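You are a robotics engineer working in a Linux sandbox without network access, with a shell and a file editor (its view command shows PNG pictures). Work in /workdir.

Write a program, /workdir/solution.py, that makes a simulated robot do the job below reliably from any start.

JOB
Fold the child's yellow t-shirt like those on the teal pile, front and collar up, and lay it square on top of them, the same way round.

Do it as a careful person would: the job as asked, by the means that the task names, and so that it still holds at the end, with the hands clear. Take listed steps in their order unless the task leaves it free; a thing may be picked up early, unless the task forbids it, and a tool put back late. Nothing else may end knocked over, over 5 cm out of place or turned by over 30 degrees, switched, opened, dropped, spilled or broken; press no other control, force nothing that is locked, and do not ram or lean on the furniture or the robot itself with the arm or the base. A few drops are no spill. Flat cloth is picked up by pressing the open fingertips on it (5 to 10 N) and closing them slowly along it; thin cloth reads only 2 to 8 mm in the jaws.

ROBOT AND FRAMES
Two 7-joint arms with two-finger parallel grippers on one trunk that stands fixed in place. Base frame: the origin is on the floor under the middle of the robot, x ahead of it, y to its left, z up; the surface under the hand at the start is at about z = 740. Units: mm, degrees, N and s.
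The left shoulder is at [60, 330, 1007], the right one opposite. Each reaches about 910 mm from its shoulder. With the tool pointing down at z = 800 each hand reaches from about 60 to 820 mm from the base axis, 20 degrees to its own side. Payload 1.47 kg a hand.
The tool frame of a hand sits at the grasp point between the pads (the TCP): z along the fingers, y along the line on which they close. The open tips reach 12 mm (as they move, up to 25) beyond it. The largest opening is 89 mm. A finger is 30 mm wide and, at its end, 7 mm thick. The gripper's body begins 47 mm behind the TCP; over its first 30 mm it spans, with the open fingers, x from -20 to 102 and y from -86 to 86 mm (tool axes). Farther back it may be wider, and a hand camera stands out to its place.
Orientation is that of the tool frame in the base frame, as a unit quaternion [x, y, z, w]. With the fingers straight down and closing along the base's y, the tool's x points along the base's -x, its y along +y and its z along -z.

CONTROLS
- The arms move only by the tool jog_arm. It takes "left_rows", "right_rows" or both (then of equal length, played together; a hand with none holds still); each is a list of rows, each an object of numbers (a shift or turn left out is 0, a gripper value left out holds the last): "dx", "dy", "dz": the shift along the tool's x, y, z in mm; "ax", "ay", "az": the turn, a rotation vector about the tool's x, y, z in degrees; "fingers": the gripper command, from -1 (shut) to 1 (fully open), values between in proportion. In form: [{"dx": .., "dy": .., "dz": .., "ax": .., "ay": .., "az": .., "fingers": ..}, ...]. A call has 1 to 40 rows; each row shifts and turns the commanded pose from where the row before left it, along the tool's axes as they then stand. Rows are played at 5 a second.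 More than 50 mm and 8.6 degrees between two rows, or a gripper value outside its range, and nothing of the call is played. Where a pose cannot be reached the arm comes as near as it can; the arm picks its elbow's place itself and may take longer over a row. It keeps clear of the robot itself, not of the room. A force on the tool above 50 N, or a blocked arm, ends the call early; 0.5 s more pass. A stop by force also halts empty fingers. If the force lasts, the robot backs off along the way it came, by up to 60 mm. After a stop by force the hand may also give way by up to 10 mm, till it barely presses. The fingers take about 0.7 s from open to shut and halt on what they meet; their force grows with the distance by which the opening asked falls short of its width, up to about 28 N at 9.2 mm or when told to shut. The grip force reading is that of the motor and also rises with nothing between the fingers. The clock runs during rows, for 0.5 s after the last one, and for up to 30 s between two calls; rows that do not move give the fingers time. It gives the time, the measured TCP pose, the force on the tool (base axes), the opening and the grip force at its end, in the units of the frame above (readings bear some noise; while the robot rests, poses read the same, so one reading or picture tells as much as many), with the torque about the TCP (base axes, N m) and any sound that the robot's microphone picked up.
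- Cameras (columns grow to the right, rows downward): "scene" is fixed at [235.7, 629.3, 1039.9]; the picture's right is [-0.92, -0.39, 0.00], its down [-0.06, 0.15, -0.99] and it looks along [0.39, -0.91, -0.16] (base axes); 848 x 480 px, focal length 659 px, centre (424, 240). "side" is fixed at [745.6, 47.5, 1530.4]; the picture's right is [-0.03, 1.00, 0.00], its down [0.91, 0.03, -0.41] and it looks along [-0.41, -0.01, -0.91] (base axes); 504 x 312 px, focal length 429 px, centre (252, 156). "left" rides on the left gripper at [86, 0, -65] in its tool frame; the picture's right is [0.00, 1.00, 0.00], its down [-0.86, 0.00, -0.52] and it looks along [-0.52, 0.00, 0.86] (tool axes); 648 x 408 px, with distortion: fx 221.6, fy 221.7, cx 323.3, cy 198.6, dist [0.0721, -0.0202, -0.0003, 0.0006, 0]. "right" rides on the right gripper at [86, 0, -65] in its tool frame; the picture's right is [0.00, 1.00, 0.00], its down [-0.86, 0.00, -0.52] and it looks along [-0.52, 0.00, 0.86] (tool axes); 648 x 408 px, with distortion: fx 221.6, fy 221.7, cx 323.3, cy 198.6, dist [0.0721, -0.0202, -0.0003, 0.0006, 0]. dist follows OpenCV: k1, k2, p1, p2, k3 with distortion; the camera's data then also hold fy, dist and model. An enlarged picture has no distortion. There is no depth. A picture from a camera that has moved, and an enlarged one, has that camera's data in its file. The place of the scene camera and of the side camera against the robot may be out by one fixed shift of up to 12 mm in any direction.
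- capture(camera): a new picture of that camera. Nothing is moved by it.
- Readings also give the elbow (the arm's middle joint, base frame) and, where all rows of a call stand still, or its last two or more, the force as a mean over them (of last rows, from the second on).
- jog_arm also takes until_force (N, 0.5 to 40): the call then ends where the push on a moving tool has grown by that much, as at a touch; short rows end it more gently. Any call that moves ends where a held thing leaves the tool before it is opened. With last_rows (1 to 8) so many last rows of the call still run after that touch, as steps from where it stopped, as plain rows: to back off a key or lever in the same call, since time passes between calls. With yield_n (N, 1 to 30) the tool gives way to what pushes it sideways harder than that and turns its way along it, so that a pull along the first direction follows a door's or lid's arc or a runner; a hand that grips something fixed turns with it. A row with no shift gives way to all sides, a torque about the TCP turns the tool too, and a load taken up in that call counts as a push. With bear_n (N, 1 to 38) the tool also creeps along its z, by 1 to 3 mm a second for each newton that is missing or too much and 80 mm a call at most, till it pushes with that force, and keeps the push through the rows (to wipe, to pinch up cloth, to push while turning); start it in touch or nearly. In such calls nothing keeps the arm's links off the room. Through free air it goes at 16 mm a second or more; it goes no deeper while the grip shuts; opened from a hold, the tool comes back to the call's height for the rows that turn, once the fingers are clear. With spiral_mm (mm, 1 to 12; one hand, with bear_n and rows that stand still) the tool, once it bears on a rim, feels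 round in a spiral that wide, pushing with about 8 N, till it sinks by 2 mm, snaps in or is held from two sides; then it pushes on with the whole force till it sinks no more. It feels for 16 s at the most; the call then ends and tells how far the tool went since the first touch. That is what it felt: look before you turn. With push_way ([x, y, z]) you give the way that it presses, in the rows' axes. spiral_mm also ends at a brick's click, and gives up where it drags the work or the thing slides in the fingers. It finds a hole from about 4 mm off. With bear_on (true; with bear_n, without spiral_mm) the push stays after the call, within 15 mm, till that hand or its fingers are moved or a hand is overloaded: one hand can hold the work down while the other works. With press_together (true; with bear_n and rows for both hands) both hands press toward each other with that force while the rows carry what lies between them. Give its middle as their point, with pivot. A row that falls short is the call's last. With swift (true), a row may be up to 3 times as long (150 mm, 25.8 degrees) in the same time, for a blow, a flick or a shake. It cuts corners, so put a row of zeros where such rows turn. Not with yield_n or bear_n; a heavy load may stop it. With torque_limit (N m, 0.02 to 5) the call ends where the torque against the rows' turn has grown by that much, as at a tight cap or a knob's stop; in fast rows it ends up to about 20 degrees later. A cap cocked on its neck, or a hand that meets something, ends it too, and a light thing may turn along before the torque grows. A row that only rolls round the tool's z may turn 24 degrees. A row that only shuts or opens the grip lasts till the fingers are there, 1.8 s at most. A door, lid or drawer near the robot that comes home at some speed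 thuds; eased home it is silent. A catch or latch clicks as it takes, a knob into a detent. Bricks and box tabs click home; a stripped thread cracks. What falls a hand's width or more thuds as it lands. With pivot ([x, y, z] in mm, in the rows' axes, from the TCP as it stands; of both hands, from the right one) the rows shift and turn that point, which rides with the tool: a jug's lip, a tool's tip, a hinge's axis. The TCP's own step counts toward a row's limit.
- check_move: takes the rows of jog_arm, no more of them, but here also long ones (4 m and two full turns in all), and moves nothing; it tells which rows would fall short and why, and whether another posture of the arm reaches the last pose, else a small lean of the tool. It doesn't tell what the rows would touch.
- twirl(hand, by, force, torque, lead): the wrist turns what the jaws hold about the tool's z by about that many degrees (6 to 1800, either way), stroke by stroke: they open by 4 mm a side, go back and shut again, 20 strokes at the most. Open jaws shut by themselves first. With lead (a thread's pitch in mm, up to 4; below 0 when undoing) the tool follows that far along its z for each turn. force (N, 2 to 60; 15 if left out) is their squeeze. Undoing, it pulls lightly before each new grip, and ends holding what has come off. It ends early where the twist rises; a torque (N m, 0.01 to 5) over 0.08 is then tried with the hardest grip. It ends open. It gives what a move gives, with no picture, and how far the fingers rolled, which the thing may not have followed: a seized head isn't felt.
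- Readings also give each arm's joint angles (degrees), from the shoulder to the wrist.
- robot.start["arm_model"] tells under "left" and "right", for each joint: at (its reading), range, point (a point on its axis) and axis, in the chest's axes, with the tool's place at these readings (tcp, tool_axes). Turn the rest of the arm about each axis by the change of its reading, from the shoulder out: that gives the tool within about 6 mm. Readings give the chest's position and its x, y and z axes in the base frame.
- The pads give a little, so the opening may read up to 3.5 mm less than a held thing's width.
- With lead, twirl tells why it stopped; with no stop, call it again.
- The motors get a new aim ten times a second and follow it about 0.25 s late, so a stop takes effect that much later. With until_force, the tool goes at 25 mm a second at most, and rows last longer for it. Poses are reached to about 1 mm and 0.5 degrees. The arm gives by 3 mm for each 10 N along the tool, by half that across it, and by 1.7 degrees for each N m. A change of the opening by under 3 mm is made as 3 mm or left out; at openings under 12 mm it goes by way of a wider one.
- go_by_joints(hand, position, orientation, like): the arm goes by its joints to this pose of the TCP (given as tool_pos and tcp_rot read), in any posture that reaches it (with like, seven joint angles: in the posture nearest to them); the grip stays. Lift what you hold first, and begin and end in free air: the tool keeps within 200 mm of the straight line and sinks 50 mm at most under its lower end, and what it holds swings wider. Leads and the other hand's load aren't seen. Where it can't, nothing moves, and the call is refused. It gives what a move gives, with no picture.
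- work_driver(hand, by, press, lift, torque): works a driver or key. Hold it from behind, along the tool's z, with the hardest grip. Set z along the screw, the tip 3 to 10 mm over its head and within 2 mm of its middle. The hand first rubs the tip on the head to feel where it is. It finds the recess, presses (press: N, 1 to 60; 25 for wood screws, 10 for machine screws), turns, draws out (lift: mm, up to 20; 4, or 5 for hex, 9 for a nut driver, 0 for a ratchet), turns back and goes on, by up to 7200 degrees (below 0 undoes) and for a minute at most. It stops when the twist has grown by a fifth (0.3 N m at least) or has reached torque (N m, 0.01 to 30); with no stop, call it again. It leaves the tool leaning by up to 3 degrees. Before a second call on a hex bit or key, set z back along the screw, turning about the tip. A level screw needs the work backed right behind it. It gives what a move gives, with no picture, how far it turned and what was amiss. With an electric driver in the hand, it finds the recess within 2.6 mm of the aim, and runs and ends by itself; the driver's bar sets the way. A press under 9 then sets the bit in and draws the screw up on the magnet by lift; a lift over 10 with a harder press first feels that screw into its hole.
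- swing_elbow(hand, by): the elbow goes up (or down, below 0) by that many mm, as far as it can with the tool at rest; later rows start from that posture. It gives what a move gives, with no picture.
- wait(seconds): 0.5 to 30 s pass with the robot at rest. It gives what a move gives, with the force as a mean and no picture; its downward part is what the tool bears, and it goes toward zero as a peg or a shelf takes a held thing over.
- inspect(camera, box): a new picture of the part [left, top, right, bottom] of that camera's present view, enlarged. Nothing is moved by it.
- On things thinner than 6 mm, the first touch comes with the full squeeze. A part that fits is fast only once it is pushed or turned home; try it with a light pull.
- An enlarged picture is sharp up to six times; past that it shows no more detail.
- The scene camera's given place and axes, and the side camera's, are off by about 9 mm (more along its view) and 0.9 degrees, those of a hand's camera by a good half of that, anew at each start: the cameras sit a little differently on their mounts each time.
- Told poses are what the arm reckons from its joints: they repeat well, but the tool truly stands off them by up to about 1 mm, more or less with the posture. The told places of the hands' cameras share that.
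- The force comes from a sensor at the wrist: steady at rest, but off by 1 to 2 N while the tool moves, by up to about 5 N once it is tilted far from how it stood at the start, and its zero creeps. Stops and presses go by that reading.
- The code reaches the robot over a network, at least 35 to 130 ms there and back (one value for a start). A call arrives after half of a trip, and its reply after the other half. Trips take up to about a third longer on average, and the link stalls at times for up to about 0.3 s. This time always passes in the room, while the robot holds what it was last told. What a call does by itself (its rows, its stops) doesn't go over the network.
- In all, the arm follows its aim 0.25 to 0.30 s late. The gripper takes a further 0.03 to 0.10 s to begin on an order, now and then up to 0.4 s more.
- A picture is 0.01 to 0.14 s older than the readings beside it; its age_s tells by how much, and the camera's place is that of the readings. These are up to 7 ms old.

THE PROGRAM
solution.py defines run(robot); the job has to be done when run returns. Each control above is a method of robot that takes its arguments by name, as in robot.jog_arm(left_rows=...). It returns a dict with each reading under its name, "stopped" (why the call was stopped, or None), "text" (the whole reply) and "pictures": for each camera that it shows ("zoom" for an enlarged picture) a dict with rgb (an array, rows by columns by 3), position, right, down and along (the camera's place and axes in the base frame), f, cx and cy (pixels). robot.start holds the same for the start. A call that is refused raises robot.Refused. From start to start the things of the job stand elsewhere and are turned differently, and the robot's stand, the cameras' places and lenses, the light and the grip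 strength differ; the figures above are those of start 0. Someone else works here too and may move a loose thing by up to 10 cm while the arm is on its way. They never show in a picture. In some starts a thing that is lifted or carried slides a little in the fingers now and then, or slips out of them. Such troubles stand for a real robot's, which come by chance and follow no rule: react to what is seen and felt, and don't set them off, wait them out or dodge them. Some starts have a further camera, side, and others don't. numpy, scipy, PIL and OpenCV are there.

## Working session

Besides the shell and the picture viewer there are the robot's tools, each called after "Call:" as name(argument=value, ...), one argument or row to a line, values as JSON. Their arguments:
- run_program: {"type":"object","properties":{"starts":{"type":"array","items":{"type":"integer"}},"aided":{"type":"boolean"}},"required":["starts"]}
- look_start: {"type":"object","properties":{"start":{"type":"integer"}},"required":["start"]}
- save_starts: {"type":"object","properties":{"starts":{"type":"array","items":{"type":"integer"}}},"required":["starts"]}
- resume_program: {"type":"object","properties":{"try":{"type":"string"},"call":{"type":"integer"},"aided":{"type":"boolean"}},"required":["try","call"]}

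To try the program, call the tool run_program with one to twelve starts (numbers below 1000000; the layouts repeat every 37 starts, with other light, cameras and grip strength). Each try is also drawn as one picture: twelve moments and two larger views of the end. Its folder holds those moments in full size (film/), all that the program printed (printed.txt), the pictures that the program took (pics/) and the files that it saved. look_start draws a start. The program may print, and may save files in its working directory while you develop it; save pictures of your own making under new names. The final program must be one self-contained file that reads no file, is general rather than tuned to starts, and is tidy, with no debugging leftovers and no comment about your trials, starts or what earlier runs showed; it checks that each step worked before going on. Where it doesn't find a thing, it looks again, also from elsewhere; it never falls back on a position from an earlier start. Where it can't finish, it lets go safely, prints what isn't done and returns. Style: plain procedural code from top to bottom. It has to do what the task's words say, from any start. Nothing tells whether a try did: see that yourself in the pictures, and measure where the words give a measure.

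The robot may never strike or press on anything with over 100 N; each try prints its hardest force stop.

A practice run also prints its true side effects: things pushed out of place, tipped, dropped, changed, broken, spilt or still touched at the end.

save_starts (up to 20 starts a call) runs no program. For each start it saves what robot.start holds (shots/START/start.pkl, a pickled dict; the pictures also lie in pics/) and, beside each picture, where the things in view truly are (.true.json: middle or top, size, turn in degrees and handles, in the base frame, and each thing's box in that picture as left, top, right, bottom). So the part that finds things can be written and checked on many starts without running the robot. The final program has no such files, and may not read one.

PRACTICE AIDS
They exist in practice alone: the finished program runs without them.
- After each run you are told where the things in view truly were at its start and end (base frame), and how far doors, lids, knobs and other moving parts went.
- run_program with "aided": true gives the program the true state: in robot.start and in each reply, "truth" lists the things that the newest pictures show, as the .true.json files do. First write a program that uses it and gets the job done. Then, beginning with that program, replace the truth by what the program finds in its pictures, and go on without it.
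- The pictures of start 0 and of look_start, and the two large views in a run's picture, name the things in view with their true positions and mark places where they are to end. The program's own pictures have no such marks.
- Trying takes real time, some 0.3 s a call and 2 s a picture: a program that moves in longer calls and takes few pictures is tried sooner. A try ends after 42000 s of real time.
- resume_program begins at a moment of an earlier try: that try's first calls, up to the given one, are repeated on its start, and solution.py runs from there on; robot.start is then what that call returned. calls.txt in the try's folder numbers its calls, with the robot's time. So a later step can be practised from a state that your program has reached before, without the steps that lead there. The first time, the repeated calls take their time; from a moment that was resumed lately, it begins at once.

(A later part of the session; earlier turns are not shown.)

```bash
cd /workdir && cat src/b_see.py
```

```text
# ---------------------------------------------------------------- what is on the table

def yellowness(colour):
    return (colour[..., 1] - colour[..., 2]) / colour[..., 1]


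def learn_colours(hand, colour, seen):
    """How yellow the wood and the shirt look to this camera."""
    yellow = yellowness(colour)
    ahead = (np.abs(MAP_X - 550)[:, None] < 280) & (np.abs(MAP_Y)[None, :] < 300)
    warm = seen & ahead & (colour[..., 0] > 70) & (colour[..., 1] < 250) & (yellow > 0.1)
    if warm.sum() < 200:
        warm = seen & ahead
    wood = np.percentile(yellow[warm], 30)
    wood = np.median(yellow[warm & (yellow < wood + 0.12)])
    shirt = yellow[seen & (colour[..., 0] > 70) & (yellow > wood + 0.17)]
    if wood < 0.48 or hand not in S["colours"]:
        S["colours"][hand] = (wood, np.median(shirt) if len(shirt) > 500 else wood + 0.32)


def shirt_score(hand, colour):
    """Above zero on the shirt. Where green is overexposed, everything looks paler."""
    wood, shirt = S["colours"][hand]
    burnt = np.clip((colour[..., 1] - 247) / 8, 0, 1)
    limit = wood + (shirt - wood) * (0.55 - 0.33 * burnt)
    return np.where(colour[..., 0] > 45, yellowness(colour) - limit, -0.05)


def shirt_shape(yellow):
    """The largest yellow patch, with its print filled in; None if there is none."""
    cloth = largest_blob(closed(opened(yellow, 3), 12))
    return ndimage.binary_fill_holes(cloth) if cloth.sum() * CELL ** 2 > 6000 and opened(cloth, 14).any() else None


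def survey(cameras):
    """One top view from several pictures: the shirt's outline and the bare table."""
    points = map_points()
    score, wood = np.full(points.shape[:2], np.inf), np.zeros(points.shape[:2], bool)
    for camera in cameras:
        colour, seen = sample(camera, points, 4.0)
        learn_colours(camera["hand"], colour, seen)
        own = shirt_score(camera["hand"], colour)
        score = np.where(seen, np.minimum(score, own), score)
        level, yellow = S["colours"][camera["hand"]][0], yellowness(colour)
        bright = np.median(colour[..., 0][seen & (np.abs(yellow - level) < 0.05)])
        wood |= seen & (yellow > 0.66 * level) & (own < 0) & (colour[..., 0] > 0.55 * bright)
    unseen = np.isinf(score)
    cloth = shirt_shape((score > 0) & ~unseen)
    if cloth is None:
        return None
    return {"cloth": cloth, "outline": outline(cloth), "wood": opened(wood & ~cloth, 4), "cameras": cameras,
            "cut off": (ndimage.binary_dilation(cloth, disc(4)) & unseen).sum() > 12}


def table_edges(view):
    """The table's near edge (x) and its left edge (y)."""
    top = largest_blob(closed(view["wood"] | view["cloth"], 12))
    middle = view["outline"].mean(0)
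    near = spans(top.T[np.abs(MAP_Y - middle[1]) < 250], MAP_X)[0]
    near = np.nanpercentile(near, 35)
    return near, np.nanmedian(spans(top[(MAP_X > near + 30) & (MAP_X < near + 350)], MAP_Y)[1])


def box_of(mask):
    """The oblong that fits a patch, with its axis away from the robot, and how well the patch fills it."""
    middle, size, angle = cv2.minAreaRect(outline(mask).astype(np.float32))
    middle, axis = np.array(middle), heading((angle + 45) % 90 - 45)
    scale = np.arange(-300.0, 301)
    for _ in range(2):
        shape = cut(mask, patch(middle, axis, scale, scale)) > 0.5
        right, left = spans(shape, scale)
        body = (np.abs(scale) < 0.33 * max(size)) & ~np.isnan(right)
        slope, offset, _ = fit_line(scale[body], (right + left)[body] / 2)
        width = np.median((left - right)[body])
        back, front = spans(shape.T[np.abs(scale - offset) <= 0.4 * width], scale)
        back, front = np.nanpercentile(back, 10), np.nanpercentile(front, 90)
        middle = middle + axis * (back + front) / 2 + left_of(axis) * offset
        axis = unit(axis + np.clip(slope, -0.3, 0.3) * left_of(axis))
    return {"middle": middle, "axis": axis, "length": front - back, "width": width,
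            "sticks out": np.abs((outline(mask) - middle) @ left_of(axis)).max() - width / 2,
            "filled": mask.sum() * CELL ** 2 / (width * (front - back)), "neck": neck_dip(mask, middle, axis)}


def neck_dip(mask, middle, axis):
    """How far the middle of the far end lies back from the collar's two points."""
    along, across = np.arange(0.0, 260), np.arange(-70.0, 71)
    end = np.nan_to_num(spans(cut(mask, patch(middle, axis, along, across)).T > 0.5, along)[1])
    return (end[across < -30].max() + end[across > 30].max()) / 2 - end[np.abs(across) < 20].mean()


def teal_cloth(camera, place):
    """What a picture shows of the teal shirts round this place, and how strong their colour is."""
    colour, seen = sample(camera, map_points(), PILE_TOP - 6)
    seen &= (colour[..., 2] > 30) & (np.linalg.norm(map_points() - place, axis=-1) < 330)
    teal = np.where(seen, (colour[..., 2] - colour[..., 0]) / colour[..., 2], 0)
    level = S.get("teal") or cv2.blur(teal, (30, 30)).max()
    return opened(teal > 0.55 * level, 4), level


def pile_in(camera, place):
    """The pile's top shirt; None if nothing of its colour and size shows."""
    teal, level = teal_cloth(camera, place)
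    teal = ndimage.binary_fill_holes(largest_blob(teal))
    if level < 0.12 or not 25000 < teal.sum() * CELL ** 2 < 60000:
        return None
    S["teal"] = level
    return box_of(teal)


def packet_in(camera, place):
    """The folded shirt, on the table or on the pile, with the middle of its print; None if it does not show."""
    loaded = np.linalg.norm(place - S["pile"]["middle"]) < 150
    colour, seen = sample(camera, map_points(), 16 + loaded * (PILE_TOP - 2))
    yellow = (shirt_score(camera["hand"], colour) > 0) & seen
    cloth = shirt_shape(yellow)
    if cloth is None:
        return None
    printed = map_points()[opened(cloth & ~yellow, 3)]
    return dict(box_of(cloth), loaded=loaded, cloth=cloth, camera=camera,
                print=np.median(printed, 0) if len(printed) * CELL ** 2 > 1200 else None)


def flaw_of(packet, slack):
    """What keeps the folded shirt from being like those on the pile; None if it is."""
    width, length = S["size"]
    if not packet["loaded"]:
        length += 9   # it closes up a little when it is carried
    if max(abs(packet["width"] - width), abs(packet["length"] - length)) > 16 * slack:
        return "it is not of the pile's size"
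    if packet["sticks out"] > 12 * slack or packet["filled"] < 1 - 0.11 * slack:
        return "it is not square"
    if packet["print"] is None or (packet["print"] - packet["middle"]) @ packet["axis"] > 0:
        return "its front and collar do not lie as on the pile"
    if abs((packet["print"] - packet["middle"]) @ left_of(packet["axis"])) > 20 * slack:
        return "its collar is not in the middle"
    return None


def pile_under(packet):
    """The middle of the pile under the shirt: as last seen, unless it shows elsewhere."""
    pile, rim = S["pile"], outline(packet["cloth"])
    labels, _ = ndimage.label(opened(teal_cloth(packet["camera"], packet["middle"])[0], 6))
    adjoining = np.isin(labels, labels[ndimage.binary_dilation(packet["cloth"], disc(12))]) & (labels > 0)
    middle, teal = pile["middle"], map_points()[adjoining]
    for way, size in ((pile["axis"], pile["length"]), (left_of(pile["axis"]), pile["width"])):
        for out in (way, -way):
            if len(teal) > 100 and np.percentile(teal @ out, 98) > (rim @ out).max() + 14:
                middle = middle + (np.percentile(teal @ out, 98) - size / 2 - middle @ out) * out
    return middle


def find_hem(view):
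    """A straight end of the shirt's width with square corners: its middle, the way up the shirt, its corners."""
    points = view["outline"]
    hull = cv2.approxPolyDP(cv2.convexHull(points.astype(np.float32)), 12, True)[:, 0]
    depth, across = np.arange(-40.0, 140), np.arange(-300.0, 301)
    found = []
    for a, b in zip(hull, np.roll(hull, -1, 0)):
        if np.linalg.norm(b - a) < 150:
            continue
        middle, axis = (a + b) / 2, left_of(unit(b - a))
        if axis @ (points.mean(0) - middle) < 0:
            axis = -axis
        for _ in range(2):
            shape = cut(view["cloth"], patch(middle, axis, depth, across)) > 0.5
            right, left = spans(shape, across)
            body = (depth > 30) & (depth < 115) & ~np.isnan(right)
            if body.sum() < 60 or np.median((left - right)[body]) < 200:
                break
            sides = [fit_line(depth[body], edge[body]) for edge in (right, left)]
            end = spans(shape.T, depth)[0]
            between = (across > sides[0][1] + 20) & (across < sides[1][1] - 20) & ~np.isnan(end)
            if between.sum() < 100:
                break
            slope, offset, misfit = fit_line(across[between], end[between])
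            corners = [middle + left_of(axis) * side[1] + axis * (offset + slope * side[1]) for side in sides]
            middle, axis = np.mean(corners, 0), -left_of(unit(corners[1] - corners[0]))
        else:
            width = np.linalg.norm(corners[1] - corners[0])
            misfit = max(misfit / 1.5, sides[0][2], sides[1][2])
            extent = (points - middle) @ axis
            square = misfit < 7 and max(abs(side[0]) for side in sides) < 0.35
            if square and 265 < width < 345 and extent.min() > -30 and extent.max() > 225:
                found.append({"middle": middle, "axis": axis, "corners": corners, "width": width, "misfit": misfit,
                              "length": extent.max()})
    return min(found, key=lambda hem: hem["misfit"], default=None)


def profile(mask, origin, axis):
    """For each millimetre up the shirt, where its right and its left edge lie."""
    along, across = np.arange(-120.0, 560), np.arange(-320.0, 321)
    right, left = spans(cut(mask, patch(origin, axis, along, across)) > 0.5, across)
    some = ~np.isnan(right)
    return along[some], {-1: right[some], 1: left[some]}


def centre_line(view, hem):
    """The middle of the hem, the way from there to the collar, and the body's width."""
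    along, edges = profile(view["cloth"], hem["middle"], hem["axis"])
    body = (along > 40) & (along < 230)
    slope, offset, _ = fit_line(along[body], (edges[1] + edges[-1])[body] / 2)
    across = left_of(hem["axis"])
    return hem["middle"] + offset * across, unit(hem["axis"] + slope * across), np.median((edges[1] - edges[-1])[body])


def rumple(view, origin, axis):
    """How far collar, shoulders and sleeves are from lying open and even; 1 is the limit."""
    along, across = np.arange(200.0, 560), np.array([-110.0, -55, 55, 110])
    ends = np.nan_to_num(spans(cut(view["cloth"], patch(origin, axis, along, across)).T > 0.5, along)[1])
    along, edges = profile(view["cloth"], origin, axis)
    return max(abs(ends[0] - ends[3]) / 24, abs(ends[1] - ends[2]) / 19, (SHIRT_LENGTH - along[-1]) / 22,
               (SLEEVE_REACH - min(edges[1].max(), -edges[-1].min())) / 70)


def sleeve_tips(view, hem):
    """The sleeves' tips, first the right one as seen from the hem; None unless both stand out from the body."""
    along, edges = profile(largest_blob(opened(view["cloth"], 12)), hem["middle"], hem["axis"])
    tips = {side: np.argmax(side * edges[side] + 0.1 * along) for side in (-1, 1)}
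    if min(side * edges[side][i] for side, i in tips.items()) < hem["width"] / 2 + 25:
        return None
    across = left_of(hem["axis"])
    return [hem["middle"] + along[i] * hem["axis"] + edges[side][i] * across for side, i in tips.items()]


def far_ends(view, drawn):
    """Two points that are likely to be corners of the shirt.

    In a heap (`drawn` is None) they lie farthest apart. In a shirt just drawn out, the trailing point is a
    corner. It is paired with the end on the side `drawn`, a corner found earlier, or else with the farther end.
    """
    points = outline(largest_blob(opened(view["cloth"], 12)))
    if drawn is None:
        apart = np.linalg.norm(points[:, None] - points, axis=-1)
        return list(points[list(np.unravel_index(apart.argmax(), apart.shape))])
    tail = points[points[:, 0].argmax()]
    ends = [points[np.argmax(points @ [-0.5, side])] for side in ((drawn,) if drawn else (1, -1))]
    return [tail, max(ends, key=lambda end: np.linalg.norm(end - tail))]


def edge_distance(camera, point, outward):
    """How far from this point the cloth ends in that direction, seen from close by; None if it does not."""
    depth = np.arange(-40.0, 85)
    colour, seen = sample(camera, patch(point, outward, depth, np.arange(-10.0, 11)), 3.0)
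    visible = seen.sum(1) > 5
    if visible.mean() < 0.5:
        return None
    line = np.interp(depth, depth[visible], (yellowness(colour) * seen).sum(1)[visible] / seen.sum(1)[visible])
    inside = np.array([line[i - 7:i].mean() for i in range(7, len(line) - 14)])
    outside = np.array([(line[i:i + 7].mean() + line[i + 7:i + 14].max()) / 2 for i in range(7, len(line) - 14)])
    step = np.where(inside > max(inside.max() - 0.18, S["colours"][camera["hand"]][0] + 0.08), inside - outside, 0)
    return depth[7 + step.argmax()] - 0.5 if step.max() > 0.09 else None


def lettering(colour, seen):
    """How strongly a line of print shows across this patch of cloth: as a narrow band that is less yellow."""
    yellow = cv2.blur(np.where(seen, yellowness(colour), 0), (41, 5))
    dip = np.minimum(yellow[:-30], yellow[30:]) - yellow[15:-15]
    return np.where(yellow[15:-15] > 0.15, dip, 0).max()


def shows_front(view, hem):
    """Whether the print lies up."""
    chest = patch(hem["middle"], hem["axis"], np.arange(165.0, 265), np.arange(-60.0, 61))
    return max(lettering(*sample(camera, chest, 5.0)) for camera in view["cameras"]) > 0.09
```

```bash
cd /workdir && cat src/a_core.py; cat dev/fin.py; cat dev/r1.py; cat dev/rb.sh; cat dev/build.py
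```

```text
"""Spread a crumpled t-shirt, fold it like those on the pile and lay it on top of them.

Lengths are in mm and angles in degrees. Points on the table are (x, y) in the base frame and
heights are counted from the table top. A hand's place is that of its fingertips.
"""
import cv2
import numpy as np
from scipy import ndimage
from scipy.optimize import least_squares
from scipy.spatial.transform import Rotation

HANDS = ("left", "right")
SIDE = {"left": 1, "right": -1}
SHOULDER = {"left": np.array([60.0, 330.0]), "right": np.array([60.0, -330.0])}
ROW_KEYS = ("dx", "dy", "dz", "ax", "ay", "az", "fingers")
OPEN = 89.0                  # widest opening
TIP = 24.3                   # fingertips beyond the TCP at small openings
LENS = np.array([86.0, 0.0, -65.0])   # a hand camera's nominal place in the tool frame
CELL = 2.0                   # mesh of the top views
MAP_X, MAP_Y = np.arange(100, 1000, CELL), np.arange(-860, 620, CELL)

SHIRT_LENGTH = 420.0         # from hem to collar
SLEEVE_REACH = 235.0         # from the shirt's middle to a sleeve's tip
BOARD = np.array([270.0, 230.0])      # the board under the pile, along x and y
PILE_TOP = 50.0
TRUNK_CLEAR = 215.0          # no nearer to the robot may a hand pinch, however it is turned

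S = {}                       # the robot, its last readings and what has been measured


class Setback(Exception):
    """A move or a grip did not work; the step can be tried again."""


class Spoilt(Exception):
    """The shirt does not lie as this step needs it; the folding has to begin anew."""


class Lost(Exception):
    """The shirt is nowhere to be seen."""


# ---------------------------------------------------------------- geometry

def unit(v):
    return np.asarray(v, float) / np.linalg.norm(v)


def left_of(v):
    return np.array([-v[1], v[0]])


def bearing(v):
    return np.degrees(np.arctan2(v[1], v[0]))


def heading(angle):
    return np.array([np.cos(np.radians(angle)), np.sin(np.radians(angle))])


def fit_line(t, value):
    """Slope, offset and typical misfit of a straight line, unmoved by a few strays."""
    keep = np.ones(len(t), bool)
    for _ in range(3):
        slope, offset = np.polyfit(t[keep], value[keep], 1)
        misfit = np.abs(value - slope * t - offset)
        keep = misfit <= max(2.0, np.percentile(misfit, 75))
    return slope, offset, np.percentile(misfit, 85)


# ---------------------------------------------------------------- arms

def call(name, **arguments):
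    reply = getattr(S["robot"], name)(**arguments)
    S["read"].update(reply)
    return reply


def reading(hand, name):
    return np.array(S["read"][f"{hand}_{name}"], float)


def attitude(yaw, lean):
    """Fingers down, closing along y turned by yaw, then tilted so that they point toward lean."""
    tilt = Rotation.from_rotvec([lean[1], -lean[0], 0], degrees=True)
    return tilt * Rotation.from_euler("z", yaw, degrees=True) * Rotation.from_quat([0, 1, 0, 0])


def tool_pose(hand, pose):
    turn = attitude(pose["yaw"], pose["lean"])
    tip = np.array([*pose["at"], S["table"][hand] + pose["up"]])
    return tip - turn.apply([0, 0, TIP]), turn


def adopt_reading(hand):
    """Take the measured pose as the commanded one."""
    pose, turn = S["pose"][hand], Rotation.from_quat(reading(hand, "tcp_rot"))
    along = turn.apply([0, 0, 1])
    tip = reading(hand, "tool_pos") + TIP * along
    lean = along[:2] / np.sinc(np.arccos(-along[2].clip(-1, 1)) / np.pi) * 180 / np.pi
    twist = (attitude(pose["yaw"], lean).inv() * turn).as_rotvec(degrees=True)[2]
    S["pose"][hand] = dict(pose, at=tip[:2], up=tip[2] - S["table"][hand], lean=lean, yaw=pose["yaw"] - twist)


def blend(a, b, share):
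    return {key: a[key] + (np.asarray(b[key], float) - a[key]) * share for key in a}


def move(ways, step=45.0, rows=1, **options):
    """Lead the hands together through their waypoints; tells whether they got to the end.

    A waypoint gives any of at, up, yaw, lean and gap; what it leaves out stays. Each leg takes
    at least `rows` rows (or the waypoint's own "rows") of at most `step` mm.
    """
    poses = {hand: [S["pose"][hand]] for hand in ways}
    for leg in zip(*ways.values()):
        count, ends = rows, {}
        for hand, waypoint in zip(ways, leg):
            start = poses[hand][-1]
            ends[hand] = {key: np.asarray(waypoint.get(key, start[key]), float) for key in start}
            shift = np.linalg.norm(tool_pose(hand, ends[hand])[0] - tool_pose(hand, start)[0])
            turn = np.hypot(ends[hand]["yaw"] - start["yaw"], np.linalg.norm(ends[hand]["lean"] - start["lean"]))
            turn /= 20.0 if shift < 1e-6 and not np.any(start["lean"]) else 8.0
            count = max(count, waypoint.get("rows", 1), int(np.ceil(max(shift / step, turn))))
        for hand in ways:
            start = poses[hand][-1]
            poses[hand] += [blend(start, ends[hand], (i + 1) / count) for i in range(count)]
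    total = len(next(iter(poses.values()))) - 1
    for first in range(0, total, 40):
        last, played = min(first + 40, total), {}
        for hand in ways:
            played[f"{hand}_rows"] = []
            for a, b in zip(poses[hand][first:last], poses[hand][first + 1:last + 1]):
                (p, turn_p), (q, turn_q) = tool_pose(hand, a), tool_pose(hand, b)
                values = [*turn_p.inv().apply(q - p), *(turn_p.inv() * turn_q).as_rotvec(degrees=True),
                          np.clip(2 * b["gap"] / OPEN - 1, -1, 1)]
                played[f"{hand}_rows"].append(dict(zip(ROW_KEYS, map(float, values))))
        stopped = call("jog_arm", **played, **options)["stopped"]
        arrived = not stopped
        for hand in ways:
            S["pose"][hand] = poses[hand][last]
            place, turn = tool_pose(hand, S["pose"][hand])
            astray = np.linalg.norm(reading(hand, "tool_pos") - place)
            askew = np.degrees((turn.inv() * Rotation.from_quat(reading(hand, "tcp_rot"))).magnitude())
            if askew > 4 or astray > 15 and "bear_n" not in options:
                arrived = False
            if not arrived or "bear_n" in options or reading(hand, "wrist_force")[2] < 2:
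                adopt_reading(hand)
        if not arrived:
            return False
    return True


def go(ways, **options):
    """Move empty hands to where they have to get. Cloth that they brush past may stop them once."""
    if not move(ways, **options) and not ("held thing" in str(S["read"]["stopped"]) and move(ways, **options)):
        raise Setback("the way is blocked")


def yaw_for(hand, closing, point, near):
    """The yaw within the wrist's range at this point that closes along `closing`, nearest to `near`."""
    outward = SIDE[hand] * bearing(point - SHOULDER[hand])
    choices = bearing(closing) - 90 + 180 * np.arange(-3, 4)
    choices = [yaw for yaw in choices if 8 < SIDE[hand] * yaw - outward < 350]
    return min(choices, key=lambda yaw: abs(yaw - near))


def within_reach(hand, at, up, lean=(0.0, 0.0), toward=None):
    """A waypoint with the least further lean (in line with the arm, unless told) that lets the arm reach it.

    The height is that of the fingertips' lowest corner.
    """
    outward = at - SHOULDER[hand]
    toward = unit(outward) if toward is None else toward * np.sign(toward @ outward)
    if np.linalg.norm(outward) < 300:
        toward = -toward
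    for angle in range(60):
        tilt = lean + angle * toward
        wrist = np.array([*outward, S["table"][hand] + up - 1007]) - attitude(0, tilt).apply([0, 0, 271])
        if 195 < np.linalg.norm(wrist) < 699:
            break
    return {"at": at, "up": up + 15 * np.sin(np.radians(np.linalg.norm(tilt))), "lean": tilt}


def reset_posture(hand, pose):
    """Go to a pose in free air with the elbow straight up."""
    place, turn = tool_pose(hand, pose)
    inward = -SIDE[hand] * bearing(pose["at"] - SHOULDER[hand])
    like = [inward, 0, 0, 100, 0, 80, inward + SIDE[hand] * pose["yaw"] - 180]
    try:
        call("go_by_joints", hand=hand, position=place.tolist(), orientation=turn.as_quat().tolist(),
             like=[float(angle) for angle in like])
    except S["robot"].Refused:
        return False
    S["pose"][hand]["yaw"] = pose["yaw"]
    adopt_reading(hand)
    return True


# ---------------------------------------------------------------- cameras

def shoot(hand):
    """A picture from a hand's camera, with its pose corrected by the measured mount."""
    camera = dict(call("capture", camera=hand)["pictures"][hand])
    tool = Rotation.from_quat(reading(hand, "tcp_rot"))
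    shift, roll = S["mount"][hand]
    camera["position"] = camera["position"] + tool.apply(shift)
    for axis in ("right", "down", "along"):
        camera[axis] = Rotation.from_rotvec(tool.apply(roll)).apply(camera[axis])
    camera.update(hand=hand, tool=tool, tcp=reading(hand, "tool_pos"), gap=float(reading(hand, "gripper_width")))
    return camera


def project(camera, points):
    offset = np.asarray(points, float) - camera["position"]
    depth = np.maximum(offset @ camera["along"], 1e-3)
    x, y = offset @ camera["right"] / depth, offset @ camera["down"] / depth
    k1, k2, p1, p2, k3 = camera["dist"]
    r2 = np.minimum(x * x + y * y, 3.2)
    scale = 1 + k1 * r2 + k2 * r2 ** 2 + k3 * r2 ** 3
    x, y = (x * scale + 2 * p1 * x * y + p2 * (r2 + 2 * x * x), y * scale + p1 * (r2 + 2 * y * y) + 2 * p2 * x * y)
    return np.stack([camera["cx"] - 0.5 + camera["f"] * x, camera["cy"] - 0.5 + camera["fy"] * y], -1)


def project_from_tool(camera, points):
    return project(camera, camera["tcp"] + camera["tool"].apply(np.array(points, float)))


def measure_mount(hand):
    """Find how the camera sits on the hand from where the open fingertips show against the table."""
    S["mount"][hand] = (np.zeros(3), np.zeros(3))
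    camera = shoot(hand)
    corners = [[15, side * (camera["gap"] / 2 + 4.2), 9.9] for side in (-1, 1)]
    seen = []
    for pixel in project_from_tool(camera, corners):
        left, top = pixel.astype(int) - [34, 28]
        window = cv2.resize(camera["rgb"][top:top + 68, left:left + 68].max(2).astype(np.float32), None, fx=4, fy=4)
        dark, bright = np.percentile(window, [3, 60])
        finger = largest_blob(opened(window < dark + 0.35 * (bright - dark), 14))
        row = np.argmax(finger.sum(1) >= 24)
        if row == 0 or row > 240 or finger[row + 4].sum() > 90:
            return False
        column = np.nonzero(finger[row + 2:row + 6])[1].mean()
        seen.append([left + (column + 0.5) / 4 - 0.5, top + (row + 0.5) / 4 - 0.5])
    sight = unit([15, 0, 9.9] - LENS)

    def misfit(error):
        moved = LENS + Rotation.from_rotvec(-error[3] * sight).apply(corners - LENS - error[:3])
        return (project_from_tool(camera, moved) - seen).ravel()

    error = least_squares(misfit, np.zeros(4)).x
    if np.linalg.norm(error[:3]) > 22 or abs(error[3]) > 0.035:
        return False
    S["mount"][hand] = (error[:3], error[3] * sight)
    return True


def clear_view(camera):
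    """The pixels that the hand's own fingers do not hide."""
    clear = np.ones(camera["rgb"].shape[:2], np.uint8)
    half = camera["gap"] / 2
    tip = TIP if half < 25 else TIP - (half - 25) * 0.6
    for side in (-1, 1):
        box = [[x, side * (half + y), z] for x in (-17, 17)
               for y, z in ((-2, tip + 2), (10, tip + 2), (-2, tip - 45), (24, tip - 45), (-12, -50), (45, -50))]
        cv2.fillConvexPoly(clear, cv2.convexHull(project_from_tool(camera, box).astype(np.int32)), 0)
    clear[int(0.83 * len(clear)):] = 0
    return cv2.erode(clear, np.ones((5, 5), np.uint8))


def sample(camera, points, up):
    """The colours that a camera sees at these places and heights, and which of them it sees."""
    height = np.broadcast_to(S["table"][camera["hand"]] + up, points.shape[:-1])
    pixel = project(camera, np.dstack([points, height])).astype(np.float32)
    colour = cv2.remap(cv2.GaussianBlur(camera["rgb"].astype(np.float32), (0, 0), 0.7), pixel, None, cv2.INTER_LINEAR)
    return colour + 2, cv2.remap(clear_view(camera), pixel, None, cv2.INTER_NEAREST) > 0


def map_points():
    return np.stack(np.meshgrid(MAP_X, MAP_Y, indexing="ij"), -1)


def patch(origin, axis, along, across):
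    """A mesh of points: rows along the axis, columns across it to its left."""
    return origin + along[:, None, None] * axis + across[None, :, None] * left_of(axis)


def cut(field, points):
    """A top view's values at these points."""
    cell = ((points - [MAP_X[0], MAP_Y[0]]) / CELL)[..., ::-1].astype(np.float32)
    return cv2.remap(field.astype(np.float32), cell, None, cv2.INTER_LINEAR)


def largest_blob(mask):
    labels, count = ndimage.label(mask)
    return labels == 1 + np.argmax(np.bincount(labels.ravel())[1:]) if count else mask


def disc(radius):
    size = 2 * int(round(radius / CELL)) + 1
    return cv2.getStructuringElement(cv2.MORPH_ELLIPSE, (size, size))


def opened(mask, radius):
    return cv2.morphologyEx(mask.astype(np.uint8), cv2.MORPH_OPEN, disc(radius)) > 0


def closed(mask, radius):
    return cv2.morphologyEx(mask.astype(np.uint8), cv2.MORPH_CLOSE, disc(radius)) > 0


def outline(mask):
    contour = max(cv2.findContours(mask.astype(np.uint8), cv2.RETR_EXTERNAL, cv2.CHAIN_APPROX_NONE)[0], key=len)
    return contour[:, 0, ::-1] * CELL + [MAP_X[0], MAP_Y[0]]


def spans(mask, scale):
    """For each row of a mask its first and last place on that scale; NaN for an empty row."""
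    some = np.where(mask.any(1), 1.0, np.nan)
    return some * scale[mask.argmax(1)], some * scale[::-1][mask[:, ::-1].argmax(1)]

# last view from above of each try, measured against the white board: fin.py RUN [starts]
import sys,glob,json,os;sys.path.insert(0,'/workdir/dev')
import util,numpy as np,cv2
from scipy import ndimage
run=sys.argv[1]
ds=[f'/workdir/runs/{run}_start{s}' for s in sys.argv[2:]] or sorted(glob.glob(f'/workdir/runs/{run}_start*'),key=lambda d:int(d.split('start')[1]))
def warp(f,z,c,n=170):
    j=json.load(open(f[:-3]+'json')); im=cv2.imread(f)[...,::-1]
    X,Y=np.meshgrid(c[0]+np.arange(n,-n,-1.),c[1]+np.arange(n,-n,-1.),indexing='ij')
    P=np.dstack([X,Y,np.full_like(X,z)])-j['position']
    d=P@np.array(j['along']); x=P@np.array(j['right'])/d; y=P@np.array(j['down'])/d
    k1,k2,p1,p2,k3=j['dist']; r2=x*x+y*y; s=1+k1*r2+k2*r2**2
    return cv2.remap(im,(j['cx']-.5+j['f']*x*s).astype('f4'),(j['cy']-.5+j['fy']*y*s).astype('f4'),cv2.INTER_CUBIC),j
def big(m):
    l,n=ndimage.label(m); return l==1+np.argmax(np.bincount(l.ravel())[1:])
ims=[];labs=[]
for d in ds:
    fs=[f for f in sorted(glob.glob(d+'/pics/*_right.png')) if json.load(open(f[:-3]+'json'))['right'][0]>0.95]
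    f=fs[-1]; j=json.load(open(f[:-3]+'json')); c=np.array(j['position'][:2])+[0,-35]
    B,_=warp(f,748,c); Yw,_=warp(f,798,c)
    yl=lambda a:(a[...,1].astype(float)-a[...,2])/(a[...,1]+2.)
    b=B.astype(float); white=(np.abs(yl(B))<0.11)&(b.min(2)>0.62*np.percentile(b.min(2),99))&(np.abs(b[...,0]-b[...,2])<0.17*b.max(2))
    wood=np.median(yl(B)[:,:25]); sh=np.median(yl(Yw)[90:130,130:210]); lim=wood+.5*(sh-wood)
    cloth=ndimage.binary_fill_holes(big(ndimage.binary_opening((yl(Yw)>lim)&(Yw[...,0]>45),iterations=2)))
    near=ndimage.binary_dilation(ndimage.binary_fill_holes(big(ndimage.binary_opening(yl(B)>lim,iterations=2))),iterations=34)
    white=ndimage.binary_opening(white&near,iterations=1)
    cols=np.nonzero(white.sum(0)>8)[0]; white[:,cols.min()+238:]=False
    (u,v),(w,h),a=cv2.minAreaRect(np.argwhere(white)[:,::-1].astype('f4'))
    while a>45: a-=90; w,h=h,w
    while a<-45: a+=90; w,h=h,w
    ex=np.array([np.sin(np.radians(a)),-np.cos(np.radians(a))]); ey=np.array([-np.cos(np.radians(a)),-np.sin(np.radians(a))])
    o=np.array([u,v])-5*ex-5*ey   # the top teal shirt's middle
    p=np.argwhere(cloth)[:,::-1]-o; px,py=p@ex,p@ey
    e=[px.min()+114.5,px.max()-114.5,py.min()+94.5,py.max()-94.5]
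    (_,_),(cw,ch),ca=cv2.minAreaRect(np.argwhere(cloth)[:,::-1].astype('f4'))
    while ca>45: ca-=90; cw,ch=ch,cw
    while ca<-45: ca+=90; cw,ch=ch,cw
    print(d.split('start')[1],'board %.0fx%.0f'%(h,w),'shirt %.0fx%.0f'%(ch,cw),'turn %.0f'%(a-ca),'edges near/far/right/left %+.0f %+.0f %+.0f %+.0f'%tuple(e),'fill %.2f'%(cloth.sum()/cw/ch))
    im=np.ascontiguousarray(Yw)
    cv2.polylines(im,[np.array([o+s*114.5*ex+t*94.5*ey for s,t in((1,1),(1,-1),(-1,-1),(-1,1))]).round().astype('i4')],True,(0,0,255),1)
    ims.append(im);labs.append(d.split('start')[1])
util.sheet(ims,'/workdir/view/a.png',4,380,labs)


def run(robot):
    S.update(robot=robot, read=dict(robot.start), table={}, mount={}, pose={}, colours={}, refuges={h: [] for h in HANDS}, near=250.0, line=0.0)
    r = call("jog_arm", left_rows=[{}], right_rows=[{}])
    for hand in HANDS:
        S["table"][hand], S["mount"][hand], S["pose"][hand] = 740.0, (np.zeros(3), np.zeros(3)), dict(lookout(hand), gap=0.0, yaw=SIDE[hand] * 270.0)
        adopt_reading(hand)
    def truth():
        t = call("capture", camera="scene")["truth"]
        return t["things"] if isinstance(t, dict) else t
    def teal():
        return max((x for x in truth() if "teal" in x["name"]), key=lambda x: x["centre"][2])
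    top = teal(); print("teal", top["centre"], top["yaw"])
    pile = dict(middle=np.array(top["centre"][:2]) + [4, 2], axis=heading(0), length=212.0, width=173.0)
    edge = pile["middle"] + pile["axis"] * pile["length"] / 2
    middle, half, angle = span()
    print("span", middle, half, angle, S["pose"])
    leans = {hand: np.array([0, -SIDE[hand] * 12.0]) for hand in HANDS}
    end = 23 - pile["length"]
    stages = [abreast(middle - [12, 0], half, angle, PILE_TOP + 5, leans)]
    stages += [abreast(edge + [x, 0], half + WIDEN, 90, PILE_TOP + up, leans) for x, up in PATH(end)]
    if FILM:
        for stage in stages:
            carry(in_turn(stage), step=STEP)
            call("inspect", camera="scene", box=BOX)
    else:
        carry(in_turn(*stages), step=STEP)
    let_go({hand: -pile["axis"] for hand in HANDS}, gap=36)
    move({hand: [within_reach(hand, S["pose"][hand]["at"] + [0, SIDE[hand] * 40], 220, S["pose"][hand]["lean"])] for hand in HANDS})
    call("inspect", camera="scene", box=BOX)
    for x in truth(): print(str({k: v for k, v in x.items() if k != "box"})[:330])
    move({"left": [{"at": np.array([380.0, 400]), "up": 330, "lean": np.zeros(2)}]})
    over = within_reach("right", pile["middle"] - [0, 50], 330, np.array([0.0, 20.0]))
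    reset_posture("right", dict(over, yaw=-90.0))
    move({"right": [dict(over, yaw=-90, gap=OPEN)]})
    shoot("right")

BOX = [330, 230, 760, 474]
WIDEN = 0; FILM = False; STEP = 16
PATH = lambda end: [(25, 90), (-50, 135), (end + 75, 125), (end + 28, 78), (end + 6, 38), (end, 12)]
#!/bin/bash
cd /workdir; cat src/*.py dev/r1.py > solution.py; echo "$1" >> solution.py; python -c "compile(open('solution.py').read(),'s','exec')"
import sys,glob,pickle
src=''.join(open(f).read() for f in sorted(glob.glob('/workdir/src/*.py')))
if len(sys.argv)>1:
    st={}
    for f in glob.glob('/workdir/shots/*/start.pkl'):
        s=pickle.load(open(f,'rb')); st[round(s['left_tool_pos'][0]+s['right_tool_pos'][1],1)]=int(f.split('/')[-2])
    src+=open('/workdir/dev/wrap.py').read()+f'STARTS={st}\nVARIANTS={{}}\n'+open(sys.argv[1]).read()
open('/workdir/solution.py','w').write(src)
compile(src,'s','exec')
```

```bash
cd /workdir && rm -f view/*.png && python dev/fin.py 021 && cat dev/skew.py | head -60 && cat dev/trace.py
```

```text
52 board 275x235 shirt 237x185 turn 0 edges near/far/right/left +7 +15 +2 -2 fill 0.90
53 board 268x228 shirt 235x183 turn 1 edges near/far/right/left +6 +12 +4 -2 fill 0.91
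54 board 271x230 shirt 231x215 turn 4 edges near/far/right/left +6 +16 -6 +18 fill 0.84
55 board 262x224 shirt 225x179 turn 2 edges near/far/right/left +10 +7 +9 +2 fill 0.92
56 board 268x227 shirt 225x195 turn 0 edges near/far/right/left +6 +2 -3 +3 fill 0.91
57 board 269x228 shirt 232x195 turn 3 edges near/far/right/left +8 +11 +2 +12 fill 0.90
58 board 270x229 shirt 229x209 turn -0 edges near/far/right/left +5 +4 -16 +6 fill 0.90
59 board 273x232 shirt 236x188 turn -1 edges near/far/right/left +6 +13 -2 -3 fill 0.93
60 board 269x229 shirt 231x203 turn 4 edges near/far/right/left +10 +12 -11 +4 fill 0.83
61 board 268x227 shirt 229x192 turn 3 edges near/far/right/left +9 +12 +8 +10 fill 0.92
62 board 275x232 shirt 242x196 turn -2 edges near/far/right/left +1 +15 -10 -0 fill 0.91
63 board 274x232 shirt 233x194 turn 4 edges near/far/right/left +7 +11 +2 +7 fill 0.87
# fold-line skew against the strip, and splay on the pile: skew.py RUN...
import sys,glob,json,os,re;sys.path.insert(0,'/workdir/dev')
import util,numpy as np,cv2
from scipy import ndimage
def yl(a): a=a.astype(float); return (a[...,1]-a[...,2])/(a[...,1]+2.)
def big(m):
    l,n=ndimage.label(m); return l==1+np.argmax(np.bincount(l.ravel())[1:])
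def mask(im):
    y=cv2.GaussianBlur(yl(im),(0,0),1); ok=im[...,0]>60
    wood=np.median(y[:,:20][ok[:,:20]]); h,w=y.shape; sh=np.percentile(y[ok],85)
    burnt=np.clip((im[...,1]-247.)/8,0,1)
    m=(y>wood+(sh-wood)*(.55-.33*burnt))&ok
    return ndimage.binary_fill_holes(big(ndimage.binary_closing(ndimage.binary_opening(m,iterations=2),iterations=6)))
def edges(m):
    r=np.nonzero(m.any(1))[0]; return r,m[r].argmax(1),m.shape[1]-1-m[r][:,::-1].argmax(1)
def slope(t,v):
    k=np.ones(len(t),bool)
    for _ in range(3):
        p=np.polyfit(t[k],v[k],1); e=abs(v-np.polyval(p,t)); k=e<=max(1.5,np.percentile(e,75))
    return np.degrees(np.arctan(p[0]))
def items(runs):
  for run in runs:
    for d in sorted(glob.glob(f'/workdir/runs/{run}_start*'),key=lambda d:int(d.split('start')[1])):
        fs=sorted(glob.glob(d+'/pics/*_right.png'))[1:]; J=[json.load(open(f[:-3]+'json')) for f in fs]
        kind=''.join('A' if j['right'][0]>0.95 and j['position'][2]>1100 and j['along'][1]<-.1 else 'L' if j['position'][2]>1200 else 'p' for j in J)
        for m in re.finditer(r'(L)p+(L)L(A)A+L+A+p+L(A)',kind):
            yield d.split('/')[-1].replace('_start','/'),[fs[m.start(i)] for i in (1,2,3,4)]
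if __name__=='__main__':
  R=[]
  for name,f in items(sys.argv[1:]):
    c=[util.load(x) for x in f]; near=c[0]['position'][0]+86-135
    ms=mask(util.ortho(c[0],near+10,near+560,-170,170,748,1)); mp=mask(util.ortho(c[1],near+150,near+620,-170,170,752,1))
    r,a,b=edges(ms); k=(r>r[0]+20)&(r<r[0]+230); low=slope(r[k],(a+b)[k]/2); k2=(r>r[0]+200)&(r<r[0]+360); up=slope(r[k2],(a+b)[k2]/2)
    cc,t,bt=edges(mp.T); k=(cc>cc[0]+25)&(cc<cc[-1]-25); fold=-slope(cc[k],bt[k])
    out=[]
    for cam,z in ((c[2],756),(c[3],798)):
        p=cam['position'][:2]+[0,-35]; m=mask(util.ortho(cam,p[0]-170,p[0]+170,p[1]-170,p[1]+170,z,1))
        (_,_),(w,h),an=cv2.minAreaRect(np.argwhere(m)[:,::-1].astype('f4'))
        r2,a2,b2=edges(m); wd=b2-a2; out+=[min(w,h),np.median(wd[-70:-25]),np.median(wd[-170:-130]),np.median(wd[-200:-185])]
    sw=b-a
    print(name,'strip w hem/mid/chest %d %d %d bend %+.1f'%(np.median(sw[10:40]),np.median(sw[170:220]),np.median(sw[310:360]),up-low),'fold skew %+.1f'%(fold-low),'| table box %d fold %d hem %d sh %d | pile box %d fold %d hem %d sh %d'%tuple(out))
# plain runs: flat shirt, side 1, strip, after half fold, packet on table, packet on pile: trace.py RUN starts
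import sys,glob,json,os;sys.path.insert(0,'/workdir/dev')
import util,numpy as np,cv2
run=sys.argv[1]; ims=[];labs=[]
def ya(a): return ((a[...,1].astype(float)-a[...,2])/(a[...,1]+2.))
for s in sys.argv[2:]:
    d=f'/workdir/runs/{run}_start{s}'
    fs=[f for f in sorted(glob.glob(d+'/pics/*_right.png'))][1:]
    J=[json.load(open(f[:-3]+'json')) for f in fs]
    kind=''.join('A' if j['right'][0]>0.95 and j['position'][2]>1100 else 'L' if j['position'][2]>1200 else 'p' for j in J)
    import re
    ms=list(re.finditer(r'L+A',kind)); m=[m for m in ms if m.start()>8 and re.search(r'p+L+p+L+p+$',kind[:m.start()])]
    k=[x for x in ms if x.start()>8]
    first=[x for x in k if kind[x.start()-1]=='p']
    half,pile=first[int(os.environ.get('K',-2))],first[-1]
    Ls=[x.start() for x in re.finditer(r'(?<=p)L',kind[:half.start()])][-3:]
    near=J[Ls[0]]['position'][0]+86-135
    print(s,kind)
    for i in Ls:
        ims.append(util.ortho(util.load(fs[i]),near-10,near+500,-230,230,746,1.4)); labs.append(s+' '+fs[i][-13:-10])
    for i,z in ((half.end()-1,756),(pile.end()-1,798)):
        c=np.array(J[i]['position'][:2])+[0,-35]
        ims.append(util.ortho(util.load(fs[i]),c[0]-160,c[0]+160,c[1]-150,c[1]+150,z,1.0)); labs.append(s+' '+fs[i][-13:-10])
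util.sheet(ims,'/workdir/view/a.png',5,int(os.environ.get('H',330)),labs)
```

View /workdir/view/a.png

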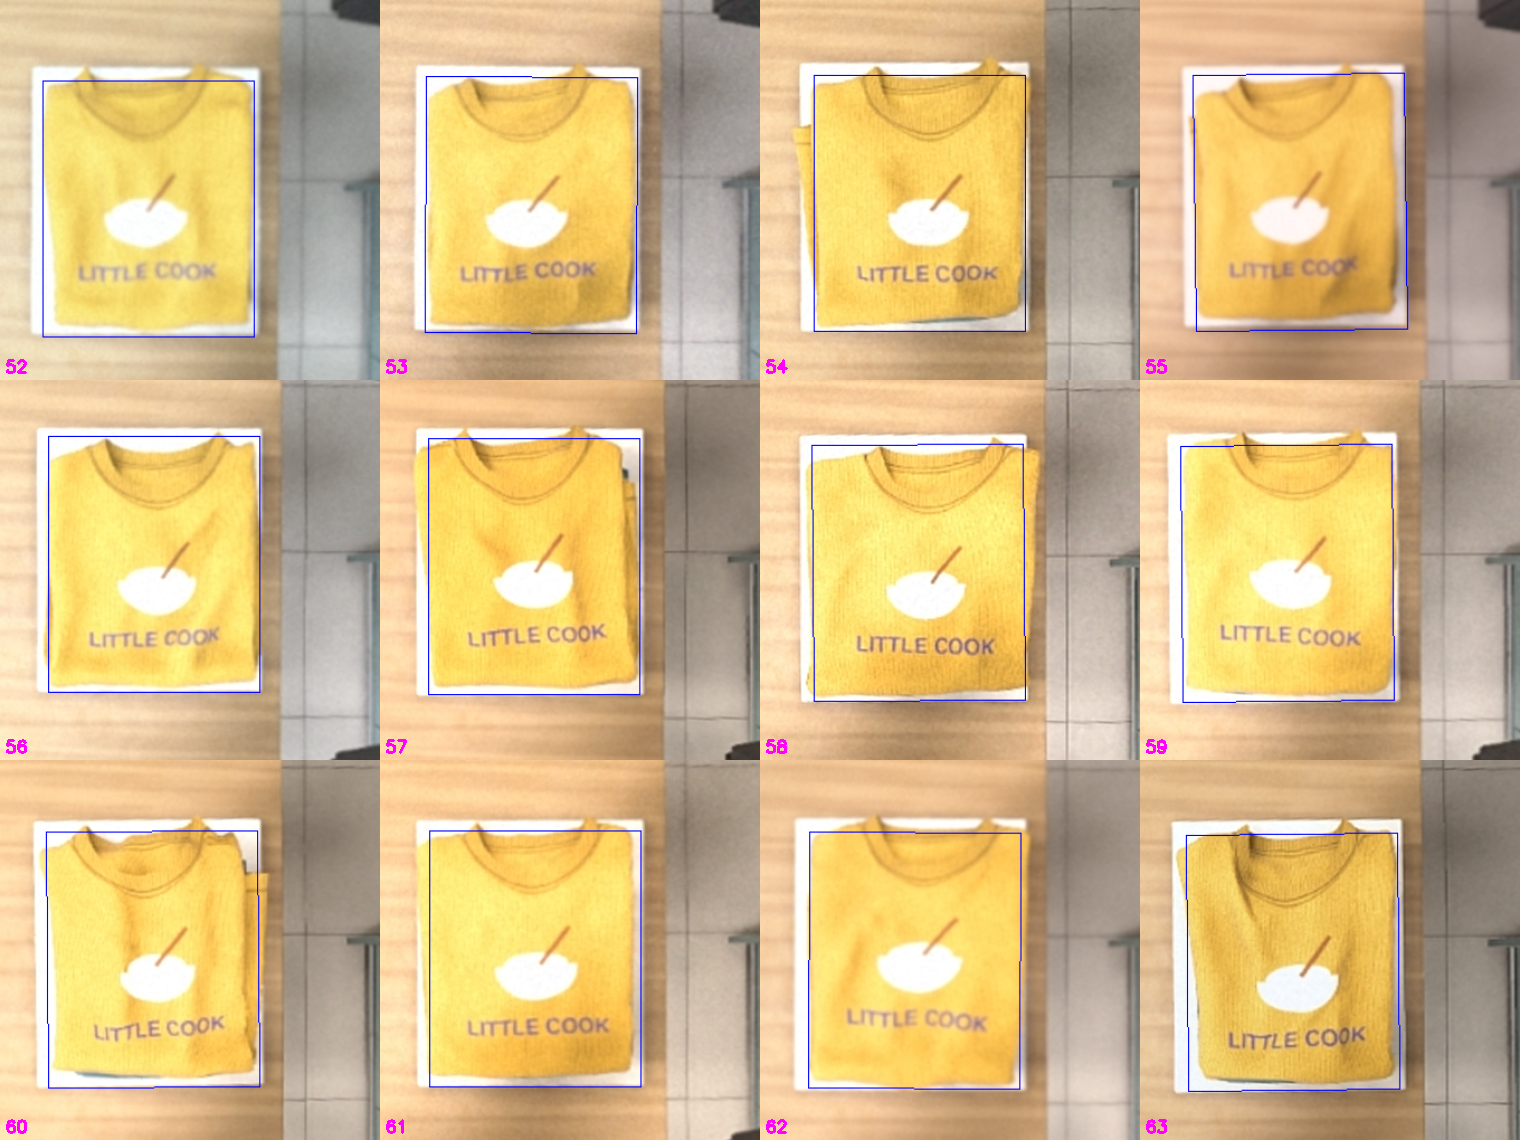

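```bash
cd /workdir && python dev/skew.py 021 && rm -f view/*.png && python dev/trace.py 021 54 57 60 58
```

```text
021/52 strip w hem/mid/chest 165 171 177 bend -2.5 fold skew -0.3 | table box 182 fold 180 hem 176 sh 168 | pile box 185 fold 169 hem 182 sh 181
021/53 strip w hem/mid/chest 158 176 178 bend -1.3 fold skew -0.4 | table box 184 fold 182 hem 171 sh 162 | pile box 182 fold 177 hem 181 sh 180
021/54 strip w hem/mid/chest 170 184 185 bend -0.6 fold skew +0.7 | table box 188 fold 185 hem 179 sh 176 | pile box 214 fold 183 hem 200 sh 193
021/55 strip w hem/mid/chest 166 174 169 bend -1.1 fold skew -1.3 | table box 186 fold 180 hem 172 sh 154 | pile box 179 fold 175 hem 175 sh 173
021/56 strip w hem/mid/chest 168 179 182 bend -1.7 fold skew -1.0 | table box 191 fold 184 hem 176 sh 166 | pile box 194 fold 191 hem 186 sh 180
021/57 strip w hem/mid/chest 172 184 180 bend -1.9 fold skew +0.4 | table box 189 fold 186 hem 175 sh 166 | pile box 193 fold 182 hem 191 sh 184
021/58 strip w hem/mid/chest 169 183 186 bend -0.8 fold skew +0.8 | table box 200 fold 194 hem 188 sh 184 | pile box 207 fold 190 hem 200 sh 206
021/59 strip w hem/mid/chest 163 175 183 bend -3.7 fold skew -2.4 | table box 188 fold 185 hem 185 sh 173 | pile box 189 fold 179 hem 186 sh 183
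021/60 strip w hem/mid/chest 174 181 175 bend -1.1 fold skew +0.6 | table box 190 fold 189 hem 181 sh 164 | pile box 199 fold 174 hem 192 sh 178
021/61 strip w hem/mid/chest 173 182 182 bend -1.1 fold skew +2.3 | table box 190 fold 185 hem 180 sh 165 | pile box 190 fold 180 hem 187 sh 188
021/62 strip w hem/mid/chest 164 178 181 bend -2.3 fold skew +0.9 | table box 189 fold 189 hem 179 sh 171 | pile box 195 fold 181 hem 193 sh 192
021/63 strip w hem/mid/chest 161 175 177 bend -1.8 fold skew +2.7 | table box 183 fold 182 hem 183 sh 176 | pile box 190 fold 167 hem 180 sh 189
54 LppALpLLpLpLLpLLpLLpLLAAAAAALAApLAAAAA
57 LppALpLLpLLpLLpLLpLLAAAAAALAApLAAAAA
60 LppALpLLpLpLLpLpLLpLpLpLpLLpLLpLLpLLAAAAAALAApLAAAAA
58 LppAALpLLpLLpLLpLLpLLAAAAAALAApLAAAAA
```

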